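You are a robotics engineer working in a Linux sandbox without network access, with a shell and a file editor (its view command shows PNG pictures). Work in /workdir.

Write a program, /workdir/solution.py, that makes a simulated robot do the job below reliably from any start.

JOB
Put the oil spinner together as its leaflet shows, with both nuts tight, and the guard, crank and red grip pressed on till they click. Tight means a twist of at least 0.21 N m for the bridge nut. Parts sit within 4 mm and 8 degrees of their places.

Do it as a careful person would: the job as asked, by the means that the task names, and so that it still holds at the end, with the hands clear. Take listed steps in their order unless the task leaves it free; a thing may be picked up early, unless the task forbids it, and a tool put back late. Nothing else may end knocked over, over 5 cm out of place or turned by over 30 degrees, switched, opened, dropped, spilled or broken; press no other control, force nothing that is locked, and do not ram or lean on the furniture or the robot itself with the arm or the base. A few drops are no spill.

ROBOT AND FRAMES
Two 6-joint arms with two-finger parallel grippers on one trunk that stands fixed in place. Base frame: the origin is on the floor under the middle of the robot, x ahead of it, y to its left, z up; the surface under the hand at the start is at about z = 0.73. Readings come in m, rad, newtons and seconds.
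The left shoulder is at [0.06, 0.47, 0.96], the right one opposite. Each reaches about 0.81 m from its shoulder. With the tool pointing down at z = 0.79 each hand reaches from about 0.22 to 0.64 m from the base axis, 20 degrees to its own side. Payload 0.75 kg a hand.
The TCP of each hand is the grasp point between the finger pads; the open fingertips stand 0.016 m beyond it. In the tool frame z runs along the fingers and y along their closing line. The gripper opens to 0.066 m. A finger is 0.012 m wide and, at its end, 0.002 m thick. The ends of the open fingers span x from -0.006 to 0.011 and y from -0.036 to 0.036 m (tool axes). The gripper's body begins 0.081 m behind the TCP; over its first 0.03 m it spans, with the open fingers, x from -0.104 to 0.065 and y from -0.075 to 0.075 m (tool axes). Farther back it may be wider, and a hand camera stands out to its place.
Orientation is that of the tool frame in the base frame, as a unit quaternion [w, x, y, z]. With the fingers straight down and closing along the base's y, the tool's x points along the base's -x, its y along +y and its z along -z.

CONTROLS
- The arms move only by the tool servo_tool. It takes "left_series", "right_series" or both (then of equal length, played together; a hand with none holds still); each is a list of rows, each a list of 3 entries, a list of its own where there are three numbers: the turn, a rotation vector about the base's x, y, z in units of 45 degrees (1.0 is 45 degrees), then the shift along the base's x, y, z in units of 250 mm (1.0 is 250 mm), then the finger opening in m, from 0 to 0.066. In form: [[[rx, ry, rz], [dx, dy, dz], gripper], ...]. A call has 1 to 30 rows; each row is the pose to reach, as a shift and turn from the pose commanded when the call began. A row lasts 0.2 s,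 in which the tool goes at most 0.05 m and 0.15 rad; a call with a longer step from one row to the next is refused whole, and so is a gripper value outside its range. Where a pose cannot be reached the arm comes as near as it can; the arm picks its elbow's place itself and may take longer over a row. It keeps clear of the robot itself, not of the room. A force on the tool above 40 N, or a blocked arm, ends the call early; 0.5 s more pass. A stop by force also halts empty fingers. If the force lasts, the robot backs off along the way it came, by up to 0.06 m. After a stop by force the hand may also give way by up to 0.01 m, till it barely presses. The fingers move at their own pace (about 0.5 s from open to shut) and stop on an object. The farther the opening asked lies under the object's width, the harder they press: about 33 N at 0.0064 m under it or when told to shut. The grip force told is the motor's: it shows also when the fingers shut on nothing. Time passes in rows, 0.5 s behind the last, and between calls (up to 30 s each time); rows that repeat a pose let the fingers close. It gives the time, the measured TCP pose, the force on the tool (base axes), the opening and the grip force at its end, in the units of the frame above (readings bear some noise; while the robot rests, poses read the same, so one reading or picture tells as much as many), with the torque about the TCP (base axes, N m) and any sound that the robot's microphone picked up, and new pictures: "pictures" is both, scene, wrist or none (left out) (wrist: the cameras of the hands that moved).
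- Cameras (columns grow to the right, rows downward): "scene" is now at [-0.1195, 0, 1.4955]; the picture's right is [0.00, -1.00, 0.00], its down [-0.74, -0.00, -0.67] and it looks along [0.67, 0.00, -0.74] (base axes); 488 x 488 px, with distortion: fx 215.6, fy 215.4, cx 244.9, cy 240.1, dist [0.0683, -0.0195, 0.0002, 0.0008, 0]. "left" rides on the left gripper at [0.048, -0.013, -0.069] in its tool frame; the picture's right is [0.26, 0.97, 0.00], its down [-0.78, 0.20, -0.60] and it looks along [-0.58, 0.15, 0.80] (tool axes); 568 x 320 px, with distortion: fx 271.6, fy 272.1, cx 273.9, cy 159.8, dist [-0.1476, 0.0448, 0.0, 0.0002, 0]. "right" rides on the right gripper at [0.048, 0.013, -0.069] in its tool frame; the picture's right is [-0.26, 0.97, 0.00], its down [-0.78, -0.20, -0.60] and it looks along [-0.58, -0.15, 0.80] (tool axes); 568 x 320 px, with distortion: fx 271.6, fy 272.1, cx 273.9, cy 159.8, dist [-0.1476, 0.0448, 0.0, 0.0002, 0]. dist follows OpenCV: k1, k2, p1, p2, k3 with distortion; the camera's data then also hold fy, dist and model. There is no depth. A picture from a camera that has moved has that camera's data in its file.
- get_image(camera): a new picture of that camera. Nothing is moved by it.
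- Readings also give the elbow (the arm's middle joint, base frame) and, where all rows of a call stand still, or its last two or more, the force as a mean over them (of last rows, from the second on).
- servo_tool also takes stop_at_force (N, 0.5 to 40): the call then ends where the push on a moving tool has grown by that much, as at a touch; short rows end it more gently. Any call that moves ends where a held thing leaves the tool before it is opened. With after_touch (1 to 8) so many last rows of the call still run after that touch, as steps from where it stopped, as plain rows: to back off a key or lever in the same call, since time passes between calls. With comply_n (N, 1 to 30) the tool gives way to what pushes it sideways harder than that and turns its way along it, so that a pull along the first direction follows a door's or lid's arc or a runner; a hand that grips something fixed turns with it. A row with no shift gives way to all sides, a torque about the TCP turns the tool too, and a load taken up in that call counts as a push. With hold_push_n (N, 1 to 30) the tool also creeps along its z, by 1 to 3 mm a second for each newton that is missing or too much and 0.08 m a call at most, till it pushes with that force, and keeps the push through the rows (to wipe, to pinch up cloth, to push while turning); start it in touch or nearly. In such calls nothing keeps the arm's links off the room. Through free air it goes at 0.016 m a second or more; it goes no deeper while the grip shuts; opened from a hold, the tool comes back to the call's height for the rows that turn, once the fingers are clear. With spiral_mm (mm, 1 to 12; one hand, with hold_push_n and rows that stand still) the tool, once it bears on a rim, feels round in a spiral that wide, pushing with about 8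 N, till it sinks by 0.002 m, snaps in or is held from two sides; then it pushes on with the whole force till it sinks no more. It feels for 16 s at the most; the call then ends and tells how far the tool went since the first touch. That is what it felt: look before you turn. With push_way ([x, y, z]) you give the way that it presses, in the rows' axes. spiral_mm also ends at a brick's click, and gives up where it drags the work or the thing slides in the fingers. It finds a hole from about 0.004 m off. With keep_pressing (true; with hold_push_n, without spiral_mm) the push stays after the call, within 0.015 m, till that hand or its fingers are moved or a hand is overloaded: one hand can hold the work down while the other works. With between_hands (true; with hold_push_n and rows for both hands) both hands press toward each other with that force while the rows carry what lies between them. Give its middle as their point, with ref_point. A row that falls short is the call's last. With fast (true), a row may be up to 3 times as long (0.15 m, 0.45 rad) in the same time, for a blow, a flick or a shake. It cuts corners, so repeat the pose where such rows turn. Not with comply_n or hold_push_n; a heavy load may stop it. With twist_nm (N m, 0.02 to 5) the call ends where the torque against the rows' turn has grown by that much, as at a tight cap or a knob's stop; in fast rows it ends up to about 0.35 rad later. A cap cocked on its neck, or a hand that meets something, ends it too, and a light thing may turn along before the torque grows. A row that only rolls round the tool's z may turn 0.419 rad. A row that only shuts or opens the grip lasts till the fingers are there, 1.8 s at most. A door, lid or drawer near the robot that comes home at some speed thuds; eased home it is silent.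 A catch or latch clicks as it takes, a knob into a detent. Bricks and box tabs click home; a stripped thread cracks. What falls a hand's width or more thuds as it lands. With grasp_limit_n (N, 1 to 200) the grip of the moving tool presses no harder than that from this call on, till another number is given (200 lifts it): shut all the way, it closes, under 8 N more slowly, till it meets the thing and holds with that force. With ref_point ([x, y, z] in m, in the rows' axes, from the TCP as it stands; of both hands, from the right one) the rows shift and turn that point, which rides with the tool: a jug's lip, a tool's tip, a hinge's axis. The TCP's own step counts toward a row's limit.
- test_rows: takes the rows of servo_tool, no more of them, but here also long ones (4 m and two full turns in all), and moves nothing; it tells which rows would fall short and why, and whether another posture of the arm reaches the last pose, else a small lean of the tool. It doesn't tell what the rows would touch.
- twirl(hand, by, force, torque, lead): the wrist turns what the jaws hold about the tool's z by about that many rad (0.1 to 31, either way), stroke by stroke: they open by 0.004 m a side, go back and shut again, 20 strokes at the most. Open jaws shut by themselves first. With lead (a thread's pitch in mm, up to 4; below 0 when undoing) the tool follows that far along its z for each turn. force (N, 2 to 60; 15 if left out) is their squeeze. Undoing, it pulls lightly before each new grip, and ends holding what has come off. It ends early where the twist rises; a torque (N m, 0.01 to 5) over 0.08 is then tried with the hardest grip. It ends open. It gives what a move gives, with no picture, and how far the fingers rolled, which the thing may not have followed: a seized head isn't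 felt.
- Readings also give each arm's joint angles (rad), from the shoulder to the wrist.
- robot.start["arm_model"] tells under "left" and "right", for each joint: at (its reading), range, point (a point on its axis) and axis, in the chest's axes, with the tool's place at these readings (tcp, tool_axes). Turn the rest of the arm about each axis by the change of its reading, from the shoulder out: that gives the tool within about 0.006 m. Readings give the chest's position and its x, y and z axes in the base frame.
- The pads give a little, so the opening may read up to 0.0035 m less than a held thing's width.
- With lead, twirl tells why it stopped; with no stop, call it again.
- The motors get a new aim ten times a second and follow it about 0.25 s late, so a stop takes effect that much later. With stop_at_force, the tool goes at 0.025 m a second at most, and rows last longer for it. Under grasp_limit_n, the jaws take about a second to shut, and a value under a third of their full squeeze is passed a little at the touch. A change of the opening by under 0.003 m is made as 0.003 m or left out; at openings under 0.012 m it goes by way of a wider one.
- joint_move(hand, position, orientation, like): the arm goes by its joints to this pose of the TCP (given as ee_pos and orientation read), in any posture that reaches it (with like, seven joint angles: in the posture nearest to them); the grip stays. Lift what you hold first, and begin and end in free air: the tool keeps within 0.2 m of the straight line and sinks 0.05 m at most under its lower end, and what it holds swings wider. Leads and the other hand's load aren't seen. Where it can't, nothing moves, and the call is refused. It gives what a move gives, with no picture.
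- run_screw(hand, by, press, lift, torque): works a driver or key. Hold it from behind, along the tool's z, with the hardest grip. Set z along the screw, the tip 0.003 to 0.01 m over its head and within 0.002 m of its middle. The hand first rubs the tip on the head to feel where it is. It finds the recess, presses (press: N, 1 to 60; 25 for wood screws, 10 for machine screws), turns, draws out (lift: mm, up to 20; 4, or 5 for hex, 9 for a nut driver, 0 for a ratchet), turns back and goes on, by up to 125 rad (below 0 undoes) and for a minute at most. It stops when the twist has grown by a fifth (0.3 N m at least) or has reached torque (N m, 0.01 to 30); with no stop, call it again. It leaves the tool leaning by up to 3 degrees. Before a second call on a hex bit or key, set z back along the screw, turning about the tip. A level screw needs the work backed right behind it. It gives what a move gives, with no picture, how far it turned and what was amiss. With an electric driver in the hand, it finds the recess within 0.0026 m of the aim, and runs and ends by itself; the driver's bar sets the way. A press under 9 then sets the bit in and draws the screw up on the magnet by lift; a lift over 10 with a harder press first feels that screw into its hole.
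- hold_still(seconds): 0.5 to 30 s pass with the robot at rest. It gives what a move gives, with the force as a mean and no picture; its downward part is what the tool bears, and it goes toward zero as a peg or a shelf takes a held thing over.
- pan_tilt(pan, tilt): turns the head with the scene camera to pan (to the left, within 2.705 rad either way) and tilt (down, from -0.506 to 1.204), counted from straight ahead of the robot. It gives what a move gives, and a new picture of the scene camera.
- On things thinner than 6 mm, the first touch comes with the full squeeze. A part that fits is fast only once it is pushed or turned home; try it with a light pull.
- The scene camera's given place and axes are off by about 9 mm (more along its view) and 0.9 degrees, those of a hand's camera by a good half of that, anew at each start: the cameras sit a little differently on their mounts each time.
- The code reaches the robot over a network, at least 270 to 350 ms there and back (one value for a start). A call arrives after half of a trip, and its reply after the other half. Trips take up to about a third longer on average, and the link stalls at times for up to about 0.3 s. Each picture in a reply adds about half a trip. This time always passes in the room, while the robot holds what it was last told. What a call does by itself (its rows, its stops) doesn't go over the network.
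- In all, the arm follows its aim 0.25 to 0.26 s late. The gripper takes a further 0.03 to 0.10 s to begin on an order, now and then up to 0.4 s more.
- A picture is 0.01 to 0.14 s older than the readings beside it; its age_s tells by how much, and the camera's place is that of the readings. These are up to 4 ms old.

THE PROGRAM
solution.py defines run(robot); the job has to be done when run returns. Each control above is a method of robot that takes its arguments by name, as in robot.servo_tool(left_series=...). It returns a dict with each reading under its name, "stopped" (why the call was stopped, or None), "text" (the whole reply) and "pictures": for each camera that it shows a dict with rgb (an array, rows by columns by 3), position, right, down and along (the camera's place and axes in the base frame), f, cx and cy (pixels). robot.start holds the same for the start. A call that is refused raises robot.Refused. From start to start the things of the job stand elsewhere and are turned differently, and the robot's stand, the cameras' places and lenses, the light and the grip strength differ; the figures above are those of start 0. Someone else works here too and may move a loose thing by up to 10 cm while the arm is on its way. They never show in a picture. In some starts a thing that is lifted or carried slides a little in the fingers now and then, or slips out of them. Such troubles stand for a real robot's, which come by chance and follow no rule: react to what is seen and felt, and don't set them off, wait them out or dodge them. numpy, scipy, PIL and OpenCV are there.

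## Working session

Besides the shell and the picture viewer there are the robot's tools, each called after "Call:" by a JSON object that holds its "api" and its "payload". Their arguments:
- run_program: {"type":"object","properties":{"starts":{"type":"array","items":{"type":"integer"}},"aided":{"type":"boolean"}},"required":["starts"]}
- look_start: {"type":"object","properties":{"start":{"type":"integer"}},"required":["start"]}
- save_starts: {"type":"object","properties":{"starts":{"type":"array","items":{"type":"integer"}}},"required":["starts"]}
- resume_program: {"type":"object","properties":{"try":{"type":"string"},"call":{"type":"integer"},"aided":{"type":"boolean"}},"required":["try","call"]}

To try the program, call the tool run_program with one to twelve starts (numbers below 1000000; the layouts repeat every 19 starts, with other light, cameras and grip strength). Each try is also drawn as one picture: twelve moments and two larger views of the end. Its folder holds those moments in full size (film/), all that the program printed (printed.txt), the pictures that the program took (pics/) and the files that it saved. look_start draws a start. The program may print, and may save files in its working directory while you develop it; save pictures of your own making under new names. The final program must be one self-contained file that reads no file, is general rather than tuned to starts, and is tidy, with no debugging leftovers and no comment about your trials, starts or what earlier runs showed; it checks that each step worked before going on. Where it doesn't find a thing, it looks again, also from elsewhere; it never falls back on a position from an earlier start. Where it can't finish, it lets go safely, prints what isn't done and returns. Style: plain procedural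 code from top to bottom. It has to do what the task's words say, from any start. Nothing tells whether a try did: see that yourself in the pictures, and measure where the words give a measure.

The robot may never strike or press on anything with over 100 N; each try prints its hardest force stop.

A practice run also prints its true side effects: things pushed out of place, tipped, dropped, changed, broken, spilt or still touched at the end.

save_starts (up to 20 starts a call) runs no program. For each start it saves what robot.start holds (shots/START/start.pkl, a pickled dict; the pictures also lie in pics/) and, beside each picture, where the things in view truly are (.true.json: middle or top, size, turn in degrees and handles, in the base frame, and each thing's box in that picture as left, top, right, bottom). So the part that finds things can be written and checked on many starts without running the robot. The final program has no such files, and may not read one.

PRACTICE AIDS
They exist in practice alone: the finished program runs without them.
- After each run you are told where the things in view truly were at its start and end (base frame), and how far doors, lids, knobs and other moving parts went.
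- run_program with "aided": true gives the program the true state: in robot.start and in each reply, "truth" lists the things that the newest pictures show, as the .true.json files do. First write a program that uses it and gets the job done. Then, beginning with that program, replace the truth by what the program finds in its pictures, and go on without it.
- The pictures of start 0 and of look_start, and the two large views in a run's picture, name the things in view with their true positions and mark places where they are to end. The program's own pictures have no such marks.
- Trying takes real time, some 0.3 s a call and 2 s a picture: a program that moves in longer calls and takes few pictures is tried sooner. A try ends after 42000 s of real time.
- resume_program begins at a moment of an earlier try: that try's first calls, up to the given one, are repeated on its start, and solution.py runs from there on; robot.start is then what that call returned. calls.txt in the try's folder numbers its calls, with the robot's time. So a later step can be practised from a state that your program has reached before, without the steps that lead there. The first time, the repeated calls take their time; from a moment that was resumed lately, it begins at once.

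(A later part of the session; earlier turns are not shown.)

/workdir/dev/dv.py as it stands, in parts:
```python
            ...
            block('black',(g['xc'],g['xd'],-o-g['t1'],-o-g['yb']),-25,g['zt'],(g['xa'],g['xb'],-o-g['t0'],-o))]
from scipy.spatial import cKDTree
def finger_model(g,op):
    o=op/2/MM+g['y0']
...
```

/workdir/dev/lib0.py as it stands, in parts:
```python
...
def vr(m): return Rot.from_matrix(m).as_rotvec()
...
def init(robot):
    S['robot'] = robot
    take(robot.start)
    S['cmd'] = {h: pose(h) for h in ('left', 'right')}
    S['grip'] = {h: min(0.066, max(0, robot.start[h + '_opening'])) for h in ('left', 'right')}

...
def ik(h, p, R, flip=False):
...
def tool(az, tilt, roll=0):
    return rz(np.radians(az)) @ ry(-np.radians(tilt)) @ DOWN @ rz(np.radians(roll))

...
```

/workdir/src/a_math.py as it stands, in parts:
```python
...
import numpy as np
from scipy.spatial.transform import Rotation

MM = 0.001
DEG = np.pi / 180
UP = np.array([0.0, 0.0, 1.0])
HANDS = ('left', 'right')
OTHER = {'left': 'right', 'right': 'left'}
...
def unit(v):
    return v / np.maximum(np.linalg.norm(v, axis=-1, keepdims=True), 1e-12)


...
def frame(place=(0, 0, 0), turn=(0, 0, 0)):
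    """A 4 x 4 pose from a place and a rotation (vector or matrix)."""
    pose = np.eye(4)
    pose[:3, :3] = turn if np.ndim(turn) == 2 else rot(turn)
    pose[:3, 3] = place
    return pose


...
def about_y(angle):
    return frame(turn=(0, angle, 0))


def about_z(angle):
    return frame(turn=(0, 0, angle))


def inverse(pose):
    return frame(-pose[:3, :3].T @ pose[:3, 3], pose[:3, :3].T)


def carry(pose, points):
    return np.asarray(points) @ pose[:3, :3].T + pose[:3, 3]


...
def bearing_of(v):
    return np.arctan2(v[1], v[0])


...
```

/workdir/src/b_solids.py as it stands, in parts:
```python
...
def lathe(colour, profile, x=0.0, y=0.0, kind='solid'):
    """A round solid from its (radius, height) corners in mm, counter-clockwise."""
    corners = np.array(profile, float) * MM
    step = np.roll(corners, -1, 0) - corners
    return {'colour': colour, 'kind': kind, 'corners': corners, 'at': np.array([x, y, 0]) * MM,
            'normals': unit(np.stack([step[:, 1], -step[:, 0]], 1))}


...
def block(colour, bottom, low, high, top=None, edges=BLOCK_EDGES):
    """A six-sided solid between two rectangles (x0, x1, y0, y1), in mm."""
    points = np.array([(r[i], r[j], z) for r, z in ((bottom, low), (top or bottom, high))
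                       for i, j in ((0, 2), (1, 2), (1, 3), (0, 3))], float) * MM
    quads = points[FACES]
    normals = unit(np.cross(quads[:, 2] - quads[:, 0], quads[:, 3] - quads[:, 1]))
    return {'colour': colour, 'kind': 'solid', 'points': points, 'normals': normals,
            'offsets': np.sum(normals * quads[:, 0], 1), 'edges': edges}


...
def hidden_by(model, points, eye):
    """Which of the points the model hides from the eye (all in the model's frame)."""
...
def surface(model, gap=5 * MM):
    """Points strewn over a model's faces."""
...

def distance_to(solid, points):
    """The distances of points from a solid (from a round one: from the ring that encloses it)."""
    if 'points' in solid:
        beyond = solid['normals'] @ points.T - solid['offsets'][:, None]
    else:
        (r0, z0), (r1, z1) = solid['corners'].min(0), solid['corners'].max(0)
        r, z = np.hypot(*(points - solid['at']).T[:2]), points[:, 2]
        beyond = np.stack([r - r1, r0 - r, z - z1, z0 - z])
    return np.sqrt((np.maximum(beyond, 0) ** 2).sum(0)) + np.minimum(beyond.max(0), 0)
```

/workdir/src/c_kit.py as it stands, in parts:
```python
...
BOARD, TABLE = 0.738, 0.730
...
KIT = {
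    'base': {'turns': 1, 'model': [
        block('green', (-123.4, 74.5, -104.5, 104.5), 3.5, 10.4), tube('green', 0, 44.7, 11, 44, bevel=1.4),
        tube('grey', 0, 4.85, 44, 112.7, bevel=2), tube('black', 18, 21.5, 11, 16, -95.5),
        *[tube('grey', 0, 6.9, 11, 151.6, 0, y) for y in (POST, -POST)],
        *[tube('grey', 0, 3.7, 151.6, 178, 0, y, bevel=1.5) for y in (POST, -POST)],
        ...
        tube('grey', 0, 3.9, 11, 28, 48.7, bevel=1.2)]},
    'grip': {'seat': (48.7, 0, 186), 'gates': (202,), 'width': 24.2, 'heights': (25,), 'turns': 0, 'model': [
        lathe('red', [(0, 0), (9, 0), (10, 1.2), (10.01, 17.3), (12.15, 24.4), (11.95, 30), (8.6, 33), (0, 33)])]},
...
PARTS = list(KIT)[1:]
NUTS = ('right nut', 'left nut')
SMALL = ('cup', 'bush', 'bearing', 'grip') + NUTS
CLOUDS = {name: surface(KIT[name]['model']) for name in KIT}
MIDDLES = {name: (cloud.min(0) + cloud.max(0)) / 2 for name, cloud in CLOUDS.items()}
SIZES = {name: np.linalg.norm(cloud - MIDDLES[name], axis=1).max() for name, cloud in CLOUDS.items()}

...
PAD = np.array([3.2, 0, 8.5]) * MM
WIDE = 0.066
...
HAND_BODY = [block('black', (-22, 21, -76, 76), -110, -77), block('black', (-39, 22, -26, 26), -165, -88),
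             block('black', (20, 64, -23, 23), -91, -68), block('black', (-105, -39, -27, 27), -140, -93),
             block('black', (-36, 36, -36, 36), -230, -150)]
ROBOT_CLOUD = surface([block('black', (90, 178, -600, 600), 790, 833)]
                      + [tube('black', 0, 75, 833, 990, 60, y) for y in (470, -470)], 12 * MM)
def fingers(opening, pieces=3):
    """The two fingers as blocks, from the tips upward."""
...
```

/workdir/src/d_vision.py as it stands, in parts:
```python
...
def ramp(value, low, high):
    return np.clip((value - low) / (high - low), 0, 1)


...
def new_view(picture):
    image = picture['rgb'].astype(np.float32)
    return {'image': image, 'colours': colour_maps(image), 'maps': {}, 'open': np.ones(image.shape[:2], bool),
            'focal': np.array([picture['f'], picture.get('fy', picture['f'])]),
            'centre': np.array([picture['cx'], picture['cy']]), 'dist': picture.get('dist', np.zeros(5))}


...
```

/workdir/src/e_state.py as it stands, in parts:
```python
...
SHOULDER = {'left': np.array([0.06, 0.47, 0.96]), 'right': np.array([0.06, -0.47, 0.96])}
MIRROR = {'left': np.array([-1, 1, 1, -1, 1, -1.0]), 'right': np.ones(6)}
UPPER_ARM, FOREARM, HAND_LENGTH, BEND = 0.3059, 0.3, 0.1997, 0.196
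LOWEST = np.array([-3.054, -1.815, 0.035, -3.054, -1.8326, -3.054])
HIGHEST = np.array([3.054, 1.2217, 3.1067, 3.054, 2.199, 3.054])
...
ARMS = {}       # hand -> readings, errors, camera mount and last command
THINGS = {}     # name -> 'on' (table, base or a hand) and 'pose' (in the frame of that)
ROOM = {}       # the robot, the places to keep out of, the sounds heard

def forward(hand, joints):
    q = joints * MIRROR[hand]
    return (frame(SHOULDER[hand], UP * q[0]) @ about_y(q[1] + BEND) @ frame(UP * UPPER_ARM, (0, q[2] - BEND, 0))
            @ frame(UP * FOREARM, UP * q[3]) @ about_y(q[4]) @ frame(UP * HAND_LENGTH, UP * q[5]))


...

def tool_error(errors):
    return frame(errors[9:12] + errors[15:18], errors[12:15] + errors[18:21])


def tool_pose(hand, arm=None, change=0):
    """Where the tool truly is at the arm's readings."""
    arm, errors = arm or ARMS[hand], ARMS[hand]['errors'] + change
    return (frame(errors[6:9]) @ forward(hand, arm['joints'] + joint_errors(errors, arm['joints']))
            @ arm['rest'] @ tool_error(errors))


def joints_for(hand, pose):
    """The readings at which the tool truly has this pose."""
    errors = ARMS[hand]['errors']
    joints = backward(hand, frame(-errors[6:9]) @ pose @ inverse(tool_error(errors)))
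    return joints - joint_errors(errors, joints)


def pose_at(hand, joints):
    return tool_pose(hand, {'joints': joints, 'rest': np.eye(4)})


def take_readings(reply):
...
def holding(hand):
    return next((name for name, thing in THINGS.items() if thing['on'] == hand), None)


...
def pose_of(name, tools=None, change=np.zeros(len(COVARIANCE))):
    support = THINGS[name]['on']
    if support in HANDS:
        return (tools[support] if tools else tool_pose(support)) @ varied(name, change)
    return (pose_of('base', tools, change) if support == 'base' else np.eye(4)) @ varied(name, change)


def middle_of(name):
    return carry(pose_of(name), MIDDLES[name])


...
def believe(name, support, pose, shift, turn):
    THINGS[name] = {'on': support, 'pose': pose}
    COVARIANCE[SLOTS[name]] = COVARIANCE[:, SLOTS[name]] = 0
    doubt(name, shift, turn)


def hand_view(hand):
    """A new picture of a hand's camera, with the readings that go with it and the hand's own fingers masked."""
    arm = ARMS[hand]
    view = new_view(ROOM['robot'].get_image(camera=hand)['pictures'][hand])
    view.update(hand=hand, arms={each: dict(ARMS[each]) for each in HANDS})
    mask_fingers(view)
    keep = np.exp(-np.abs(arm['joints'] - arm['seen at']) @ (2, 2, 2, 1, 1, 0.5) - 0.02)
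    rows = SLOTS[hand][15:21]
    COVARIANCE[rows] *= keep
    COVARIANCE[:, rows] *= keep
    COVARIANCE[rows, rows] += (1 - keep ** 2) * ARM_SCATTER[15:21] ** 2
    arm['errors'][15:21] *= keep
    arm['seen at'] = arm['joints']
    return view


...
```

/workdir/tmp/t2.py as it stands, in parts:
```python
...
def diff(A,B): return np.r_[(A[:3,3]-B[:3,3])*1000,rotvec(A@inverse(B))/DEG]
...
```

```bash
cd /workdir && python - <<'EOF'
s=open('/workdir/src/b_solids.py').read()
s=s.replace("""    return {'colour': colour, 'kind': kind, 'corners': corners, 'at': np.array([x, y, 0]) * MM,
            'normals': unit(np.stack([step[:, 1], -step[:, 0]], 1))}""","""    at, (r, high), low = np.array([x, y, 0]) * MM, corners.max(0), corners[:, 1].min()
    return {'colour': colour, 'kind': kind, 'corners': corners, 'at': at, 'bounds': at + [(-r, -r, low), (r, r, high)],
            'normals': unit(np.stack([step[:, 1], -step[:, 0]], 1))}""")
s=s.replace("""'offsets': np.sum(normals * quads[:, 0], 1), 'edges': edges}""","""'offsets': np.sum(normals * quads[:, 0], 1), 'edges': edges, 'bounds': (points.min(0), points.max(0))}""")
a=s.index("def distance_to")
s=s[:a]+'''def within(points, low, high):
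    return points[:, ((points > low[:, None]) & (points < high[:, None])).all(0)]


def gaps_to(model, pose, cloud, most=30 * MM):
    """For each solid of a model (a round one taken as the ring round it) the gap to a cloud of 3 x n points."""
    bounds = np.array([solid['bounds'] for solid in model]) + [[-most], [most]]
    cloud = within(pose[:3, :3].T @ (cloud - pose[:3, 3:]), bounds[:, 0].min(0), bounds[:, 1].max(0))
    gaps = np.full(len(model), most)
    for k, solid in enumerate(model if cloud.size else ()):
        points = within(cloud, *bounds[k])
        if 'points' in solid:
            beyond = solid['normals'] @ points - solid['offsets'][:, None]
        else:
            (r0, z0), (r1, z1) = solid['corners'].min(0), solid['corners'].max(0)
            r = np.hypot(*(points[:2] - solid['at'][:2, None]))
            beyond = np.stack([r - r1, r0 - r, points[2] - z1, z0 - points[2]])
        gaps[k] = np.min(np.sqrt((np.maximum(beyond, 0) ** 2).sum(0)) + np.minimum(beyond.max(0), 0), initial=most)
    return gaps
'''
open('/workdir/src/b_solids.py','w').write(s)

s=open('/workdir/src/e_state.py').read()
a=s.index("def forward("); b=s.index("def tool_error")
s=s[:a]+'''def forearm_pose(hand, joints):
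    q = joints * MIRROR[hand]
    return frame(SHOULDER[hand], UP * q[0]) @ about_y(q[1] + BEND) @ frame(UP * UPPER_ARM, (0, q[2] - BEND, 0))


def forward(hand, joints):
    q = joints * MIRROR[hand]
    return (forearm_pose(hand, joints) @ frame(UP * FOREARM, UP * q[3]) @ about_y(q[4])
            @ frame(UP * HAND_LENGTH, UP * q[5]))


def backward(hand, poses):
    """The joints, elbow up and wrist bent forward, for one pose or many; the arm is straight where it is too far."""
    x, y, z = np.moveaxis(poses[..., :3, 3] - poses[..., :3, 2] * HAND_LENGTH - SHOULDER[hand], -1, 0)
    bend = np.arccos(np.clip((x * x + y * y + z * z - UPPER_ARM ** 2 - FOREARM ** 2) / (2 * UPPER_ARM * FOREARM), -1, 1))
    lean = np.arctan2(np.hypot(x, y), z) - np.arctan2(FOREARM * np.sin(bend), UPPER_ARM + FOREARM * np.cos(bend))
    waist = np.arctan2(y, x)
    a, b = waist[..., None], (lean + bend)[..., None]
    ahead = np.cos(a) * poses[..., 0, :3] + np.sin(a) * poses[..., 1, :3]
    aside = np.cos(a) * poses[..., 1, :3] - np.sin(a) * poses[..., 0, :3]
    under = np.cos(b) * ahead - np.sin(b) * poses[..., 2, :3]
    along_arm = np.sin(b) * ahead + np.cos(b) * poses[..., 2, :3]
    return MIRROR[hand] * np.stack([waist, lean - BEND, bend + BEND, np.arctan2(aside[..., 2], under[..., 2]),
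                                    np.arccos(np.clip(along_arm[..., 2], -1, 1)),
                                    np.arctan2(along_arm[..., 1], -along_arm[..., 0])], -1)


def joint_errors(errors, joints):
    stretch = 0.5 * (np.sin(joints[..., 1:2] + BEND) + np.sin(joints[..., 1:2] + joints[..., 2:3])) - 0.5
    return errors[:6] + stretch * (0, errors[21], 0, 0, 0, 0)


'''+s[b:]
s=s.replace("new_view(ROOM['robot'].get_image(camera=hand)['pictures'][hand])","new_view(take_readings(ROOM['robot'].get_image(camera=hand))['pictures'][hand])")
open('/workdir/src/e_state.py','w').write(s)
EOF
cat > src/f_plan.py <<'EOF'


# ---------------------------------------------------------------- planning

def cheapest(options, further_cost, tries=60):
    """Of (cost, choice) pairs the best one once further_cost(choice) is added, which is asked only where it matters."""
    best = (np.inf, None)
    for count, (cost, choice) in enumerate(sorted(options, key=lambda option: option[0])):
        if cost + 0.1 >= best[0] or count >= tries:
            break
        cost += further_cost(choice)
        if cost < best[0]:
            best = (cost, choice)
    return best


def strain(joints):
    """How awkward postures are: nearly straight at elbow or wrist, or near a joint's end. Endless if too much so."""
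    bend, wrist, room = joints[..., 2] - BEND, joints[..., 4], np.minimum(joints - LOWEST, HIGHEST - joints).min(-1)
    cost = (3 * ramp(bend, 0.75, 0.22) ** 2 + 1.5 * ramp(wrist, 0.6, 0.25) ** 2 + 1.5 * ramp(room, 0.35, 0.06) ** 2
            + 0.08 * (joints[..., 3] ** 2 + joints[..., 5] ** 2))
    return np.where((bend < 0.22) | (wrist < 0.25) | (room < 0.06), np.inf, cost)


def obstacles(hand, skip=None):
    """The points that a hand has to keep off; those of the other hand are left out if no hand is named."""
    clouds = [ROBOT_CLOUD, *ROOM['keep out']]
    clouds += [carry(pose_of(name), CLOUDS[name]) for name in THINGS if name != skip and THINGS[name]['on'] != hand]
    if hand:
        clouds.append(carry(tool_pose(OTHER[hand]), surface(fingers(ARMS[OTHER[hand]]['opening']) + HAND_BODY, 10 * MM)))
    return np.ascontiguousarray(np.concatenate(clouds).T)


def hand_gaps(hand, joints, model, cloud, floor):
    """The room that is left at the fingertips, and round the rest of the hand and the forearm."""
    pose = pose_at(hand, joints)
    heights = np.array([solid['points'] for solid in model]) @ pose[2, :3] + pose[2, 3]
    gaps = np.minimum(gaps_to(model, pose, cloud), heights.min(1) - floor)
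    return gaps[:2].min(), min(gaps[2:].min(), gaps_to(FOREARM_BODY, forearm_pose(hand, joints), cloud)[0])


def lifted_posture(hand, joints, level, pull):
    """The posture with the tool raised to a level and drawn toward the shoulder."""
    pose = pose_at(hand, joints)
    wrist = pose[:3, 3] - pose[:3, 2] * HAND_LENGTH - SHOULDER[hand]
    height, out = wrist[2] + max(level - pose[2, 3], 0.03), np.hypot(*wrist[:2])
    share = min(max(out - pull, min(out, 0.3)), np.sqrt(0.6 ** 2 - height ** 2)) / out
    lifted = joints_for(hand, frame(np.r_[wrist[:2] * share, height] - wrist) @ pose)
    return lifted if strain(lifted) < np.inf and abs(lifted[3] - joints[3]) < 1 else np.r_[lifted[:3], joints[3:]]


def between(hand, start, goal, step):
    """Postures from start (left out) to goal, no point of the hand going farther than about step at a time."""
    poses = np.array([forward(hand, joints) for joints in np.linspace(start, goal, 5)])
    moves = np.diff(poses, axis=0)
    longest = np.maximum(np.linalg.norm(moves[:, :3, 3], axis=1), 0.2 * np.linalg.norm(moves[:, :3, :3], axis=(1, 2)))
    return list(np.linspace(start, goal, int(4 * longest.max() / step) + 2)[1:])


def plan_route(hand, goal, opening):
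    """The corners of a way to the goal posture that keeps the hand and its load off everything, or None."""
    start, load = ARMS[hand]['joints'], holding(hand)
    model, cloud = fingers(opening) + HAND_BODY, obstacles(hand)

    def room_at(joints):
        pose, gaps = pose_at(hand, joints), list(hand_gaps(hand, joints, model, cloud, ROOM['floor']))
        if load:
            carried = pose @ THINGS[load]['pose']
            gaps += [gaps_to(KIT[load]['model'], carried, cloud).min(),
                     (CLOUDS[load] @ carried[2, :3]).min() + carried[2, 3] - ROOM['floor']]
        return pose[:3, 3], np.array(gaps)

    ends = [room_at(start), room_at(goal)]

    def risk(corners):
        total = 0
        for a, b in zip([start] + corners, corners):
            for joints in between(hand, a, b, 25 * MM):
                place, gaps = room_at(joints)
                wanted = np.min([room - 2 * MM + 0.25 * np.linalg.norm(place - end) for end, room in ends], 0)
                total += np.sum((np.maximum(np.minimum(wanted, 28 * MM) - gaps, 0) / (10 * MM)) ** 2)
                if (gaps < np.minimum(np.minimum(ends[0][1], ends[1][1]) - 4 * MM, 2 * MM)).any():
                    return np.inf
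        return total

    routes = [[goal]] + [[lifted_posture(hand, start, level, first), lifted_posture(hand, goal, level, last), goal]
                         for level in (0.85, 0.91, 0.97, 1.03, 1.1)
                         for first, last in ((0, 0), (0.07, 0), (0, 0.07), (0.15, 0.15))]
    return cheapest([(np.abs(np.diff([start] + route, axis=0)).sum(0) @ (1, 1, 0.5, 0.2, 0.2, 0.1), route)
                     for route in routes], risk)[1]


def plan_viewpoint(hand, target, distance, slope, heading=None):
    """A free posture that shows the target from about so far, looking down at a slope along a heading, or None."""
    heading = bearing_of(target - SHOULDER[hand]) if heading is None else heading
    model, cloud, mount = fingers(WIDE) + HAND_BODY, obstacles(hand), ARMS[hand]['mount']
    screens = [(KIT[name]['model'], inverse(pose_of(name))) for name in THINGS
               if np.linalg.norm(middle_of(name) - target) > SIZES[name] + 5 * MM]
    screens.append((HAND_BODY, inverse(tool_pose(OTHER[hand]))))
    options = []
    for aside in np.arange(-75, 76, 15) * DEG:
        for steeper in np.arange(-20, 41, 10) * DEG:
            for farther in (1, 1.15, 1.35, 1.7):
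                camera = (frame(target, UP * (heading + aside)) @ about_y(np.pi / 2 + slope + steeper)
                          @ frame(-UP * distance * farther, (0, 12 * DEG, 0)) @ about_z(np.pi / 2))
                joints = joints_for(hand, camera @ inverse(mount))
                options.append((0.5 * strain(joints) + 2 * aside ** 2 + 4 * steeper ** 2 + 3 * (farther - 1), joints))

    def hindrance(joints):
        gap = min(hand_gaps(hand, joints, model, cloud, ROOM['floor']))
        eye = (pose_at(hand, joints) @ mount)[:3, 3]
        hidden = any(hidden_by(solids, carry(back, [target]), carry(back, eye))[0] for solids, back in screens)
        return np.inf if gap < 18 * MM else 2 * ramp(gap, 30 * MM, 18 * MM) + 5 * hidden

    return cheapest(options, hindrance, 300)[1]


def list_grasps(name):
    """Tool poses in the part's frame, by kind (lean and place of the pads) and heading, and the cost of each kind."""
    sides = (-66.4, 66.4) if name == 'guard' else (0,)
    offsets = (0, 25, 45, 60) if name == 'bridge' else (0,)
    headings = (90, 270) if name == 'bridge' else range(0, 360, 10)
    leans = range(-180, 180, 5) if name in SMALL else range(-60, 61, 5)
    kinds = [(frame(np.array([-offset, side, height]) * MM) @ about_y(np.pi - lean * DEG) @ frame(-PAD),
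              0.6 * rank + (offset / 40) ** 2)
             for rank, height in enumerate(KIT[name]['heights']) for side in sides for offset in offsets for lean in leans]
    return (np.array([[about_z(heading * DEG) @ pose for heading in headings] for pose, _ in kinds]),
            np.array([cost for _, cost in kinds]))


def backed_off(tools):
    """Where the open hand waits before it takes a part and after it has let go."""
    return frame(UP * 20 * MM) @ tools @ frame(-UP * 22 * MM)


def seat_of(name):
    return pose_of('base') @ frame(np.array(KIT[name]['seat']) * MM)


def new_stand(name, hand, pose, seat=False):
    """All grasps of one hand on a part that lies, or is to lie, at this pose, with the cost of the arm's posture."""
    if name not in GRASPS:
        GRASPS[name] = list_grasps(name)
    tools = pose @ GRASPS[name][0]
    passed = [tools, backed_off(tools)]
    if seat:
        rise = (KIT[name]['gates'][0] - KIT[name]['seat'][2] + 12) * MM
        passed += [frame(UP * rise * share) @ tools for share in (0.5, 1)]
        passed += [pose @ about_z(angle * DEG) @ GRASPS[name][0] for angle in (-40, 40) if name in NUTS]
    joints = joints_for(hand, np.array(passed))
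    slant = np.arccos(np.clip(-tools[..., 2, 2], -1, 1))
    cost = strain(joints).max(0) + GRASPS[name][1][:, None] + (slant / (50 * DEG)) ** 2 + 4 * tools[..., 2, 1] ** 2
    return {'name': name, 'hand': hand, 'pose': pose, 'seat': seat, 'joints': joints, 'crowding': {},
            'cost': np.where(slant > 72 * DEG, np.inf, cost)}


def crowding(stand, grasp):
    """The cost of the little room that the hand has with this grasp."""
    if 'cloud' not in stand:
        own = carry(stand['pose'], CLOUDS[stand['name']])
        stand['cloud'] = within(np.c_[obstacles(None, stand['name']), own.T], own[0] - 0.33, own[0] + 0.33)
        stand['model'] = fingers((KIT[stand['name']]['width'] + (10 if stand['seat'] else 14)) * MM) + HAND_BODY
        stand['floor'] = min(BOARD, carry(stand['pose'], MIDDLES[stand['name']])[2] - KIT[stand['name']].get('low', 0) * MM)
    if grasp not in stand['crowding']:
        cost = 0
        for joints in stand['joints'][(slice(None), *grasp)]:
            if cost < np.inf:
                tips, body = hand_gaps(stand['hand'], joints, stand['model'], stand['cloud'], stand['floor'])
                cost = max(cost, np.inf if tips < 0.5 * MM or body < 3 * MM else
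                           2 * ramp(tips, 3.5 * MM, 0.5 * MM) ** 2 + 6 * ramp(body, 14 * MM, 3 * MM) ** 3)
        stand['crowding'][grasp] = cost
    return stand['crowding'][grasp]


def alike_grasps(stand):
    """The stand's costs and grasps in rows; the grasps of a row are the same but for the part's symmetry."""
    kinds, headings = stand['cost'].shape
    alike = KIT[stand['name']]['turns'] or headings
    return stand['cost'].reshape(-1, alike), np.moveaxis(np.indices((kinds, headings)), 0, -1).reshape(-1, alike, 2)


def best_grasp(stand, row):
    costs, grasps = alike_grasps(stand)
    return cheapest(zip(costs[row], map(tuple, grasps[row])), lambda grasp: crowding(stand, grasp))


def carry_options(starts, goals):
    return [(cost, (start, goal, row)) for start, goal in zip(starts, goals)
            for row, cost in enumerate(alike_grasps(start)[0].min(1) + alike_grasps(goal)[0].min(1)) if cost < np.inf]


def plan_carry(starts, goals):
    """The cost, and the two stands and the row of grasps, of the best way to bring a part from one pose to another."""
    def further_cost(choice):
        return sum(best_grasp(stand, choice[2])[0] - alike_grasps(stand)[0][choice[2]].min() for stand in choice[:2])
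    return cheapest(carry_options(starts, goals), further_cost, 400 if KIT[starts[0]['name']]['turns'] else 25)


def free_spots(name):
    """Places amid the kit's first layout, hence on the board, with room for this part and the fingers round it."""
    grid = np.array([(x, y) for x in np.arange(0.24, 0.7, 0.01) for y in np.arange(-0.5, 0.6, 0.01)])
    radius = np.linalg.norm(CLOUDS[name][:, :2] - MIDDLES[name][:2], axis=1).max()
    inside = np.array([cv2.pointPolygonTest(ROOM['board'], tuple(point), True) for point in grid])
    room = np.minimum(cKDTree(obstacles(None, name)[:2].T).query(grid)[0], inside + 0.03) - radius
    spots = []
    while room.max() > 0.012 and len(spots) < 10:
        spots.append((3 * ramp(room.max(), 0.045, 0.012) ** 2, grid[room.argmax()]))
        room[np.linalg.norm(grid - spots[-1][1], axis=1) < 0.07] = 0
    return spots


def resting(name, place, turn, floor=BOARD):
    """The pose of a part that is turned so, has its middle over a place and touches the floor."""
    middle = carry(turn, MIDDLES[name])
    return frame((place[0] - middle[0], place[1] - middle[1], floor - (CLOUDS[name] @ turn[2, :3]).min())) @ turn


def plan_move(name, to_seat=True):
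    """The next carry for a part: to its seat, or to a free spot from where a hand gets it there better."""
    now = pose_of(name)
    starts = [new_stand(name, hand, now) for hand in HANDS]
    seats = [new_stand(name, hand, seat_of(name), True) for hand in HANDS]
    direct = plan_carry(starts, seats) if to_seat else (np.inf, None)
    if direct[0] < 7:
        return direct[1]
    yaws = [about_z(angle * DEG) for angle in range(0, 360, 30)]
    turns = [(0, turn) for turn in (yaws if KIT[name]['turns'] else yaws[:1])]
    turns += [(4, yaw @ about_y(KIT[name].get('lying', 95) * DEG)) for yaw in yaws if name in SMALL and now[2, 2] < 0.6]
    options = []
    for tightness, spot in free_spots(name):
        for bother, turn in turns:
            stops = [new_stand(name, hand, resting(name, spot, turn)) for hand in HANDS]
            there, on = [min([cost for cost, _ in carry_options(*leg)] + [most])
                         for leg, most in (((starts, stops), np.inf), ((stops, seats), 25))]
            options.append((3 + tightness + bother + there + on, (stops, there + on)))
    cost, choice = cheapest(options, lambda option: plan_carry(starts, option[0])[0] - option[1]
                            + min(plan_carry(option[0], seats)[0], 25), 14)
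    return plan_carry(starts, choice[0])[1] if cost < direct[0] else direct[1]
EOF
python - <<'EOF'
s=open('/workdir/src/c_kit.py').read()
s=s.replace("ROBOT_CLOUD =","FOREARM_BODY = [block('black', (-32, 32, -32, 32), 0, 300)]\nROBOT_CLOUD =")
s=s.replace("SIZES = {","GRASPS = {}\nSIZES = {")
s=s.replace("'heights': (25,), 'turns': 0,","'heights': (25,), 'turns': 0, 'low': 11, 'lying': 85,")
open('/workdir/src/c_kit.py','w').write(s)
s=open('/workdir/src/a_math.py').read()
s=s.replace("from scipy.spatial.transform","from scipy.spatial import cKDTree\nfrom scipy.spatial.transform")
open('/workdir/src/a_math.py','w').write(s)
EOF
cat > dev/load.py <<'EOF'
import glob,sys,json,time,pickle,os
sys.path.insert(0,'/workdir/dev')
for f in sorted(glob.glob('/workdir/src/*.py')): exec(compile(open(f).read(),f,'exec'))
exec(open('/workdir/dev/truth.py').read())
from show import mont
np.set_printoptions(precision=3,suppress=True,linewidth=200)
EOF
cat > dev/truth.py <<'EOF'

TRUE_NAMES={'drip cup':'cup','oil pan':'pan','thrust bush':'bush','spin basket':'basket','spinner lid':'lid','bridge bar':'bridge','top bearing':'bearing','splash guard':'guard','bridge nut':'nut','crank':'crank','crank grip':'grip','spinner base':'base'}
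def true_things(things):
    out={}; nuts=sorted([t for t in things if t['name']=='bridge nut'],key=lambda t:t['centre'][1])
    for t in things:
        n=TRUE_NAMES.get(t['name'])
        if n is None: continue
        if n=='nut': n=NUTS[nuts.index(t)]
        out[n]=t
    return out
def true_pose(n,t):
    yaw=(t['yaw']+90)*DEG
    R=about_z(yaw)
    if t['tilt']>50: R=about_z(yaw+90*DEG)@about_y(t['tilt']*DEG)
    return frame(np.array(t['centre'])-carry(R,MIDDLES[n]))@R
def layout_truth(s):
    import json
    return true_things(json.load(open(f'/workdir/shots/{s%19}/pics/000_scene.true.json'))['things'])
EOF
cat > dev/t_plan.py <<'EOF'
exec(open('/workdir/dev/load.py').read())
def setup(s):
    THINGS.clear()
    for h,sg in(('left',1),('right',-1)):
        q=backward(h,frame((.3,sg*.5,1.1),(0,170*DEG,0)))
        ARMS[h]=dict(joints=q,rest=np.eye(4),errors=np.zeros(22),opening=.066)
    for n,t in layout_truth(s).items(): believe(n,'table',true_pose(n,t) if t['tilt']>50 else resting(n,t['centre'],frame(turn=true_pose(n,t)[:3,:3])),1,1)
    THINGS['base']['pose'][2,3]=BOARD
    ROOM['keep out']=[carry(pose_of('base'),surface([block('white',(118,120,-260,260),-8,265,(208,210,-260,260))],12*MM))]
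    ROOM['floor']=BOARD
    ROOM['board']=cv2.convexHull(np.concatenate([carry(pose_of(n),CLOUDS[n])[:,:2] for n in THINGS if n not in SMALL]).astype(np.float32))
def desc(st,row):
    c,g=best_grasp(st,row); T=st['pose']@GRASPS[st['name']][0][g]; q=st['joints'][0][g]
    gp=hand_gaps(st['hand'],q,st['model'],st['cloud'],st['floor'])
    return f"[{c:.1f} az{bearing_of(T[:3,2])/DEG:.0f} t{np.arccos(min(1,-T[2,2]))/DEG:.0f} b{st['joints'][:,g[0],g[1],2].min()-BEND:.2f} g{gp[1]/MM:.0f} k{GRASPS[st['name']][1][g[0]]:.1f}]"
if __name__=='__main__':
  for s in map(int,sys.argv[1:]):
    setup(s); print('layout',s,pose_of('base')[:2,3],[n for n in KIT if n not in THINGS])
    for n in PARTS:
        if n not in THINGS: continue
        t=time.time(); out=[]
        for k in range(4):
            m=plan_move(n)
            if m is None: out.append('NONE'); break
            a,b,row=m; out.append(a['hand'][0].upper()+desc(a,row)+desc(b,row)+('' if b['seat'] else f" via {b['pose'][:2,3]} {b['pose'][2,2]:.1f}"))
            if b['seat']: break
            THINGS[n]['pose']=b['pose']
        believe(n,'base',frame(np.array(KIT[n]['seat'])*MM),1,1)
        print(f' {n} {time.time()-t:.1f}s',' '.join(out))
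EOF
OMP_NUM_THREADS=1 python dev/t_plan.py 0 7 18
```

```text
layout 0 [0.433 0.02 ] []
 cup 0.1s L[0.0 az-6 t0 b1.78 g26 k0.0][0.1 az-10 t0 b0.97 g11 k0.0]
 pan 0.0s L[0.4 az-130 t10 b2.04 g30 k0.0][0.0 az-40 t10 b0.73 g15 k0.0]
 bush 0.2s L[0.6 az107 t10 b2.18 g29 k0.0][0.0 az-50 t10 b0.74 g17 k0.0]
 basket 0.4s R[0.5 az103 t20 b2.06 g11 k0.0][1.0 az40 t20 b0.62 g9 k0.0]
 guard 10.8s L[0.0 az-39 t0 b1.55 g20 k0.0][0.0 az-30 t0 b1.52 g16 k0.0] via [0.42 0.25] 1.0 L[0.0 az-30 t0 b1.52 g16 k0.0][0.0 az-30 t0 b1.52 g16 k0.0] via [0.42 0.25] 1.0 L[0.0 az-30 t0 b1.52 g16 k0.0][0.0 az-30 t0 b1.52 g16 k0.0] via [0.42 0.25] 1.0 L[0.0 az-30 t0 b1.52 g16 k0.0][0.0 az-30 t0 b1.52 g16 k0.0] via [0.42 0.25] 1.0
 lid 0.0s R[0.5 az-10 t25 b1.63 g28 k0.0][0.3 az50 t25 b0.74 g20 k0.0]
 bridge 0.9s NONE
 right nut 0.2s R[0.0 az-170 t10 b2.14 g29 k0.0][0.6 az-20 t10 b0.55 g28 k0.0]
 left nut 1.3s R[0.0 az-140 t10 b2.12 g18 k0.0][0.1 az-140 t10 b0.92 g12 k0.0] via [0.24 0.  ] 1.0 L[0.2 az-160 t0 b1.17 g13 k0.0][0.0 az-40 t0 b0.77 g28 k0.0]
 bearing 0.1s L[0.4 az46 t20 b1.69 g27 k0.0][0.3 az-90 t20 b0.71 g21 k0.0]
 crank 0.0s R[0.3 az-103 t25 b1.62 g26 k0.0][0.8 az20 t25 b0.68 g24 k0.0]
 grip 0.1s R[0.1 az26 t13 b1.60 g25 k0.0][2.3 az100 t70 b0.86 g24 k0.0]
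layout 7 [0.583 0.12 ] []
 cup 0.0s L[0.0 az7 t5 b1.22 g26 k0.0][0.0 az-10 t5 b0.91 g13 k0.0]
 pan 0.1s L[0.6 az-90 t25 b1.84 g22 k0.0][0.6 az0 t25 b0.68 g11 k0.0]
 bush 0.1s L[0.6 az-42 t20 b1.63 g28 k0.0][0.5 az-60 t20 b0.59 g14 k0.0]
 basket 0.1s L[0.6 az-60 t30 b0.78 g11 k0.0][1.0 az-40 t30 b0.84 g9 k0.0]
 guard 8.4s L[0.0 az-30 t0 b0.93 g20 k0.0][0.0 az-30 t0 b1.56 g20 k0.0] via [0.47 0.34] 1.0 L[0.0 az-10 t0 b1.53 g20 k0.0][0.0 az-10 t0 b1.53 g20 k0.0] via [0.47 0.34] 1.0 L[0.0 az-10 t0 b1.53 g20 k0.0][0.0 az-10 t0 b1.53 g20 k0.0] via [0.47 0.34] 1.0 L[0.0 az-10 t0 b1.53 g20 k0.0][0.0 az-10 t0 b1.53 g20 k0.0] via [0.47 0.34] 1.0
 lid 0.1s R[0.9 az37 t30 b0.73 g27 k0.0][0.5 az80 t30 b1.30 g27 k0.0] via [ 0.47 -0.09] 1.0 L[1.9 az-50 t35 b0.61 g26 k0.0][0.6 az-30 t35 b0.93 g20 k0.0]
 bridge 0.0s L[1.1 az-91 t40 b1.68 g17 k0.0][1.5 az-90 t40 b0.53 g16 k0.0]
 right nut 2.9s R[0.1 az24 t5 b1.84 g29 k0.0][0.0 az50 t5 b1.00 g29 k0.0] via [ 0.41 -0.05] 1.0 L[1.6 az-90 t40 b1.04 g28 k0.6][5.4 az-40 t40 b0.29 g25 k0.6]
 left nut 0.4s R[0.0 az33 t5 b1.53 g29 k0.0][0.0 az50 t5 b1.06 g29 k0.0] via [ 0.42 -0.07] 1.0 L[1.0 az-60 t25 b0.74 g28 k0.0][0.4 az-30 t25 b0.90 g27 k0.0]
 bearing 0.2s L[0.5 az180 t35 b1.49 g26 k0.0][1.7 az-80 t35 b0.62 g22 k0.0]
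 crank 0.6s R[0.0 az20 t0 b1.12 g26 k0.0][0.1 az120 t0 b0.98 g26 k0.0] via [ 0.42  -0.079] 1.0 L[0.7 az-60 t30 b0.82 g25 k0.0][0.4 az-30 t30 b0.81 g24 k0.0]
 grip 1.8s R[2.3 az26 t11 b0.69 g26 k0.0][0.3 az90 t5 b0.79 g26 k0.0] via [ 0.4   -0.036] 0.1 L[1.0 az-90 t40 b1.27 g20 k0.0][0.8 az-30 t45 b0.85 g24 k0.0]
layout 18 [ 0.582 -0.03 ] []
 cup 0.0s L[0.8 az-73 t30 b1.82 g24 k0.0][0.8 az-30 t30 b0.74 g19 k0.0]
 pan 2.7s L[0.0 az-40 t0 b1.38 g30 k0.0][0.0 az-40 t0 b1.34 g30 k0.0] via [0.42  0.167] 1.0 L[0.0 az-40 t0 b1.34 g30 k0.0][0.0 az-40 t0 b1.34 g30 k0.0] via [0.42  0.167] 1.0 L[0.0 az-40 t0 b1.34 g30 k0.0][0.0 az-40 t0 b1.34 g30 k0.0] via [0.42  0.167] 1.0 L[0.0 az-40 t0 b1.34 g30 k0.0][0.0 az-40 t0 b1.34 g30 k0.0] via [0.42  0.167] 1.0
 bush 0.3s L[1.8 az-73 t50 b1.34 g13 k0.0][2.7 az-20 t50 b0.53 g12 k0.0]
 basket 0.0s R[0.7 az170 t40 b0.87 g14 k0.0][1.3 az60 t40 b0.66 g12 k0.0]
 guard 8.2s L[0.0 az10 t5 b0.84 g20 k0.0][0.0 az-30 t5 b1.28 g20 k0.0] via [0.47 0.19] 1.0 L[0.0 az-40 t0 b1.18 g20 k0.0][0.0 az-40 t0 b1.18 g20 k0.0] via [0.47 0.19] 1.0 L[0.0 az-40 t0 b1.18 g20 k0.0][0.0 az-40 t0 b1.18 g20 k0.0] via [0.47 0.19] 1.0 L[0.0 az-40 t0 b1.18 g20 k0.0][0.0 az-40 t0 b1.18 g20 k0.0] via [0.47 0.19] 1.0
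 lid 0.0s R[1.0 az-34 t40 b1.24 g26 k0.0][0.8 az40 t40 b0.64 g20 k0.0]
 bridge 0.0s R[2.4 az90 t50 b1.59 g13 k0.4][3.4 az90 t50 b0.36 g13 k0.4]
 right nut 0.1s R[1.0 az55 t30 b1.69 g27 k0.0][0.7 az30 t30 b0.62 g26 k0.0]
 left nut 0.5s R[0.8 az-42 t25 b1.85 g28 k0.0][0.8 az60 t25 b0.81 g28 k0.0] via [0.39 0.08] 1.0 L[1.5 az-120 t45 b1.28 g22 k0.0][1.1 az-40 t45 b0.65 g25 k0.0]
 bearing 2.7s NONE
 crank 0.1s R[2.5 az25 t45 b1.98 g24 k0.0][0.8 az30 t45 b0.79 g23 k0.0]
 grip 1.0s R[0.5 az-38 t20 b0.81 g26 k0.0][0.4 az90 t20 b1.64 g26 k0.0] via [ 0.41  -0.206] 0.1 R[0.5 az-90 t30 b0.97 g25 k0.0][1.4 az50 t55 b0.65 g24 k0.0]
```

```bash
cd /workdir && python - <<'EOF'
exec(open('/workdir/dev/load.py').read())
for s in range(19):
    T=layout_truth(s); b=np.array(T['base']['centre'])-[.051,0,0]
    out=[]
    for n in SMALL+('crank',):
        if n not in T: out.append(n+' MISSING'); continue
        t=T[n]; d=np.array(t['centre'])-b; e=max(abs(d[0])-.165,abs(d[1])-.43)
        if e>-.016 or (t['tilt']>3 and n!='grip'): out.append(f"{n} {d[:2]} e{e*1000:.0f} t{t['tilt']} y{t['yaw']:.0f} z{t['centre'][2]}")
    print(s,'; '.join(out))
EOF
cat > dev/exp8.py <<'EOF'

def run(robot):
    init(robot)
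    h = 'left'
    p0 = np.array([.33, .2, 1.0]); R0 = tool(0, 0); q = ik(h, p0, R0); x, y, z, w = Rot.from_matrix(R0).as_quat()
    robot.joint_move(hand=h, position=list(p0), orientation=[w, x, y, z], like=list(np.insert(q, 2, 0)))
    r = robot.get_image(camera='left'); print([k for k in r])
    def test(p, R):
        rows = [[list(vr(R @ R0.T) / (np.pi / 4)), list((np.array(a) - p0) / .25), .048] for a in ([p[0], p[1], 1.0], p)]
        return robot.test_rows(left_series=rows)['text']
    good = test([.3, .2, .9], R0); print(good); print(test([.12, .2, .8], R0))
    def edge(a, b, R):
        a, b = np.array(a), np.array(b)
        for _ in range(8):
            m = (a + b) / 2
            if test(m, R)[:25] == good[:25]: a = m
            else: b = m
        return a.round(4)
    print('tip z', edge([.13, .2, .95], [.13, .2, .8], R0))
    print('rail z', edge([.238, .1, .9], [.238, .1, .7], tool(-90, 0)))
    print('rail x', edge([.3, .1, .73], [.2, .1, .73], tool(-90, 0)))
    print('rail x20', edge([.3, .1, .757], [.2, .1, .757], tool(-90, 20)))
    print('cam x', edge([.3, .1, .745], [.2, .1, .745], tool(0, 0)))
EOF
cat dev/lib0.py dev/exp8.py > solution.py
```

```text
0 cup [0.076 0.427] e-3 t0 y114 z0.751; bush [-0.038  0.426] e-4 t0 y177 z0.745; grip [ 0.159 -0.364] e-6 t83 y26 z0.749; right nut [-0.059 -0.437] e7 t40 y-20 z0.742
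1 grip [ 0.009 -0.473] e43 t85 y-169 z0.741
2 
3 bush [-0.076  0.436] e6 t31 y-14 z0.742; bearing [0.15  0.403] e-15 t0 y-69 z0.748; right nut [-0.081 -0.436] e6 t43 y-5 z0.743
4 cup [0.159 0.334] e-6 t0 y61 z0.751; grip [ 0.121 -0.49 ] e60 t85 y57 z0.741; right nut [-0.122 -0.437] e7 t38 y42 z0.742
5 cup [0.172 0.424] e7 t29 y54 z0.75; bush [-0.062  0.437] e7 t28 y-139 z0.742; grip [-0.009 -0.423] e-7 t85 y-114 z0.749; right nut [-0.07  -0.437] e7 t41 y-29 z0.742
6 cup [-0.018  0.437] e7 t28 y175 z0.749; bearing [0.153 0.375] e-12 t0 y-83 z0.748; grip [ 0.187 -0.328] e22 t85 y-15 z0.741
7 right nut [-0.097 -0.438] e8 t37 y74 z0.742
8 bush [0.148 0.428] e-2 t0 y140 z0.745; grip [ 0.243 -0.412] e78 t85 y-10 z0.741
9 cup [-0.149  0.357] e-16 t0 y173 z0.751; bush [0.152 0.367] e-13 t0 y-173 z0.745
10 cup [-0.049  0.427] e-3 t0 y85 z0.751; bush [0.151 0.335] e-14 t0 y136 z0.745; grip [ 0.115 -0.428] e-2 t90 y93 z0.748
11 cup [0.108 0.442] e12 t20 y78 z0.748; grip [ 0.158 -0.365] e-7 t86 y176 z0.749; right nut [-0.027 -0.437] e7 t40 y-147 z0.742
12 bearing [-0.082  0.442] e12 t63 y-10 z0.743; grip [ 0.131 -0.423] e-7 t83 y-72 z0.749; right nut [-0.03  -0.424] e-6 t0 y6 z0.745
13 bearing [-0.068  0.479] e49 t180 y119 z0.74; right nut [ 0.067 -0.42 ] e-10 t0 y101 z0.745
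14 cup [0.151 0.441] e11 t20 y-23 z0.748; right nut [-0.149 -0.406] e-16 t0 y98 z0.745
15 bearing [-0.014  0.473] e43 t180 y-171 z0.74; grip [ 0.027 -0.524] e94 t85 y-89 z0.741; right nut [-0.067 -0.414] e-16 t0 y36 z0.745
16 
17 bush [-0.043  0.424] e-6 t0 y-28 z0.745; right nut [-0.157 -0.423] e-7 t0 y-145 z0.745
18 cup [-0.048  0.437] e7 t28 y-13 z0.749; bearing [0.092 0.475] e45 t180 y26 z0.74; grip [ 0.149 -0.381] e-16 t85 y142 z0.749; right nut [ 0.005 -0.436] e6 t46 y65 z0.743
```

Call:
{"api": "run_program", "payload": {"starts": [2], "aided": true}}

```text
start 2: the program ran to its end; ended at 16 s after 44 calls; force stops 0; side effects: none; picture: runs/012_start2/film.png
truly, at the start (base frame, m): drip cup middle [0.587, 0.353, 0.751], turned -96.0 degrees; oil pan middle [0.423, 0.248, 0.752], turned 180.0 degrees; thrust bush middle [0.646, 0.369, 0.745], turned -15.0 degrees; spin basket middle [0.418, -0.185, 0.797], turned -90.0 degrees; spinner lid middle [0.568, -0.188, 0.75], turned 12.0 degrees; bridge bar middle [0.388, 0.02, 0.744], turned -90.0 degrees; top bearing middle [0.517, 0.384, 0.748], turned 73.0 degrees; splash guard middle [0.596, 0.226, 0.771], turned -81.0 degrees; bridge nut middle [0.448, -0.277, 0.745], turned 41.0 degrees; bridge nut middle [0.374, -0.367, 0.745], turned -90.0 degrees; crank middle [0.513, -0.367, 0.752], turned 71.0 degrees; crank grip middle [0.586, -0.299, 0.749], turned 144.0 degrees; beige work board middle [0.508, 0.02, 0.738], turned -90.0 degrees; spinner base middle [0.559, 0.02, 0.827], turned -90.0 degrees
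truly, at the end (base frame, m): drip cup middle [0.587, 0.353, 0.751], turned -96.0 degrees; oil pan middle [0.423, 0.248, 0.752], turned 180.0 degrees; thrust bush middle [0.646, 0.369, 0.745], turned -15.0 degrees; spin basket middle [0.418, -0.185, 0.797], turned -90.0 degrees; spinner lid middle [0.568, -0.188, 0.75], turned 12.0 degrees; bridge bar middle [0.388, 0.02, 0.744], turned -90.0 degrees; top bearing middle [0.517, 0.384, 0.748], turned 73.0 degrees; splash guard middle [0.596, 0.226, 0.771], turned -81.0 degrees; bridge nut middle [0.448, -0.277, 0.745], turned 41.0 degrees; bridge nut middle [0.374, -0.367, 0.745], turned -90.0 degrees; crank middle [0.513, -0.367, 0.752], turned 71.0 degrees; crank grip middle [0.586, -0.299, 0.749], turned 144.0 degrees; beige work board middle [0.508, 0.02, 0.738], turned -90.0 degrees; spinner base middle [0.559, 0.02, 0.827], turned -90.0 degrees
['stopped', 'text', 'taken', 'truth', 'pictures']
every row is in reach
left hand would fall short: row 2 (row 2: the arm would meet the robot's body; short by 0.054 m and 0.0 rad; no clear posture reaches the last pose from here)
tip z [0.13   0.2    0.8533]
rail z [0.238 0.1   0.757]
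rail x [0.2508 0.1    0.73  ]
rail x20 [0.2512 0.1    0.757 ]
cam x [0.243 0.1   0.745]
```

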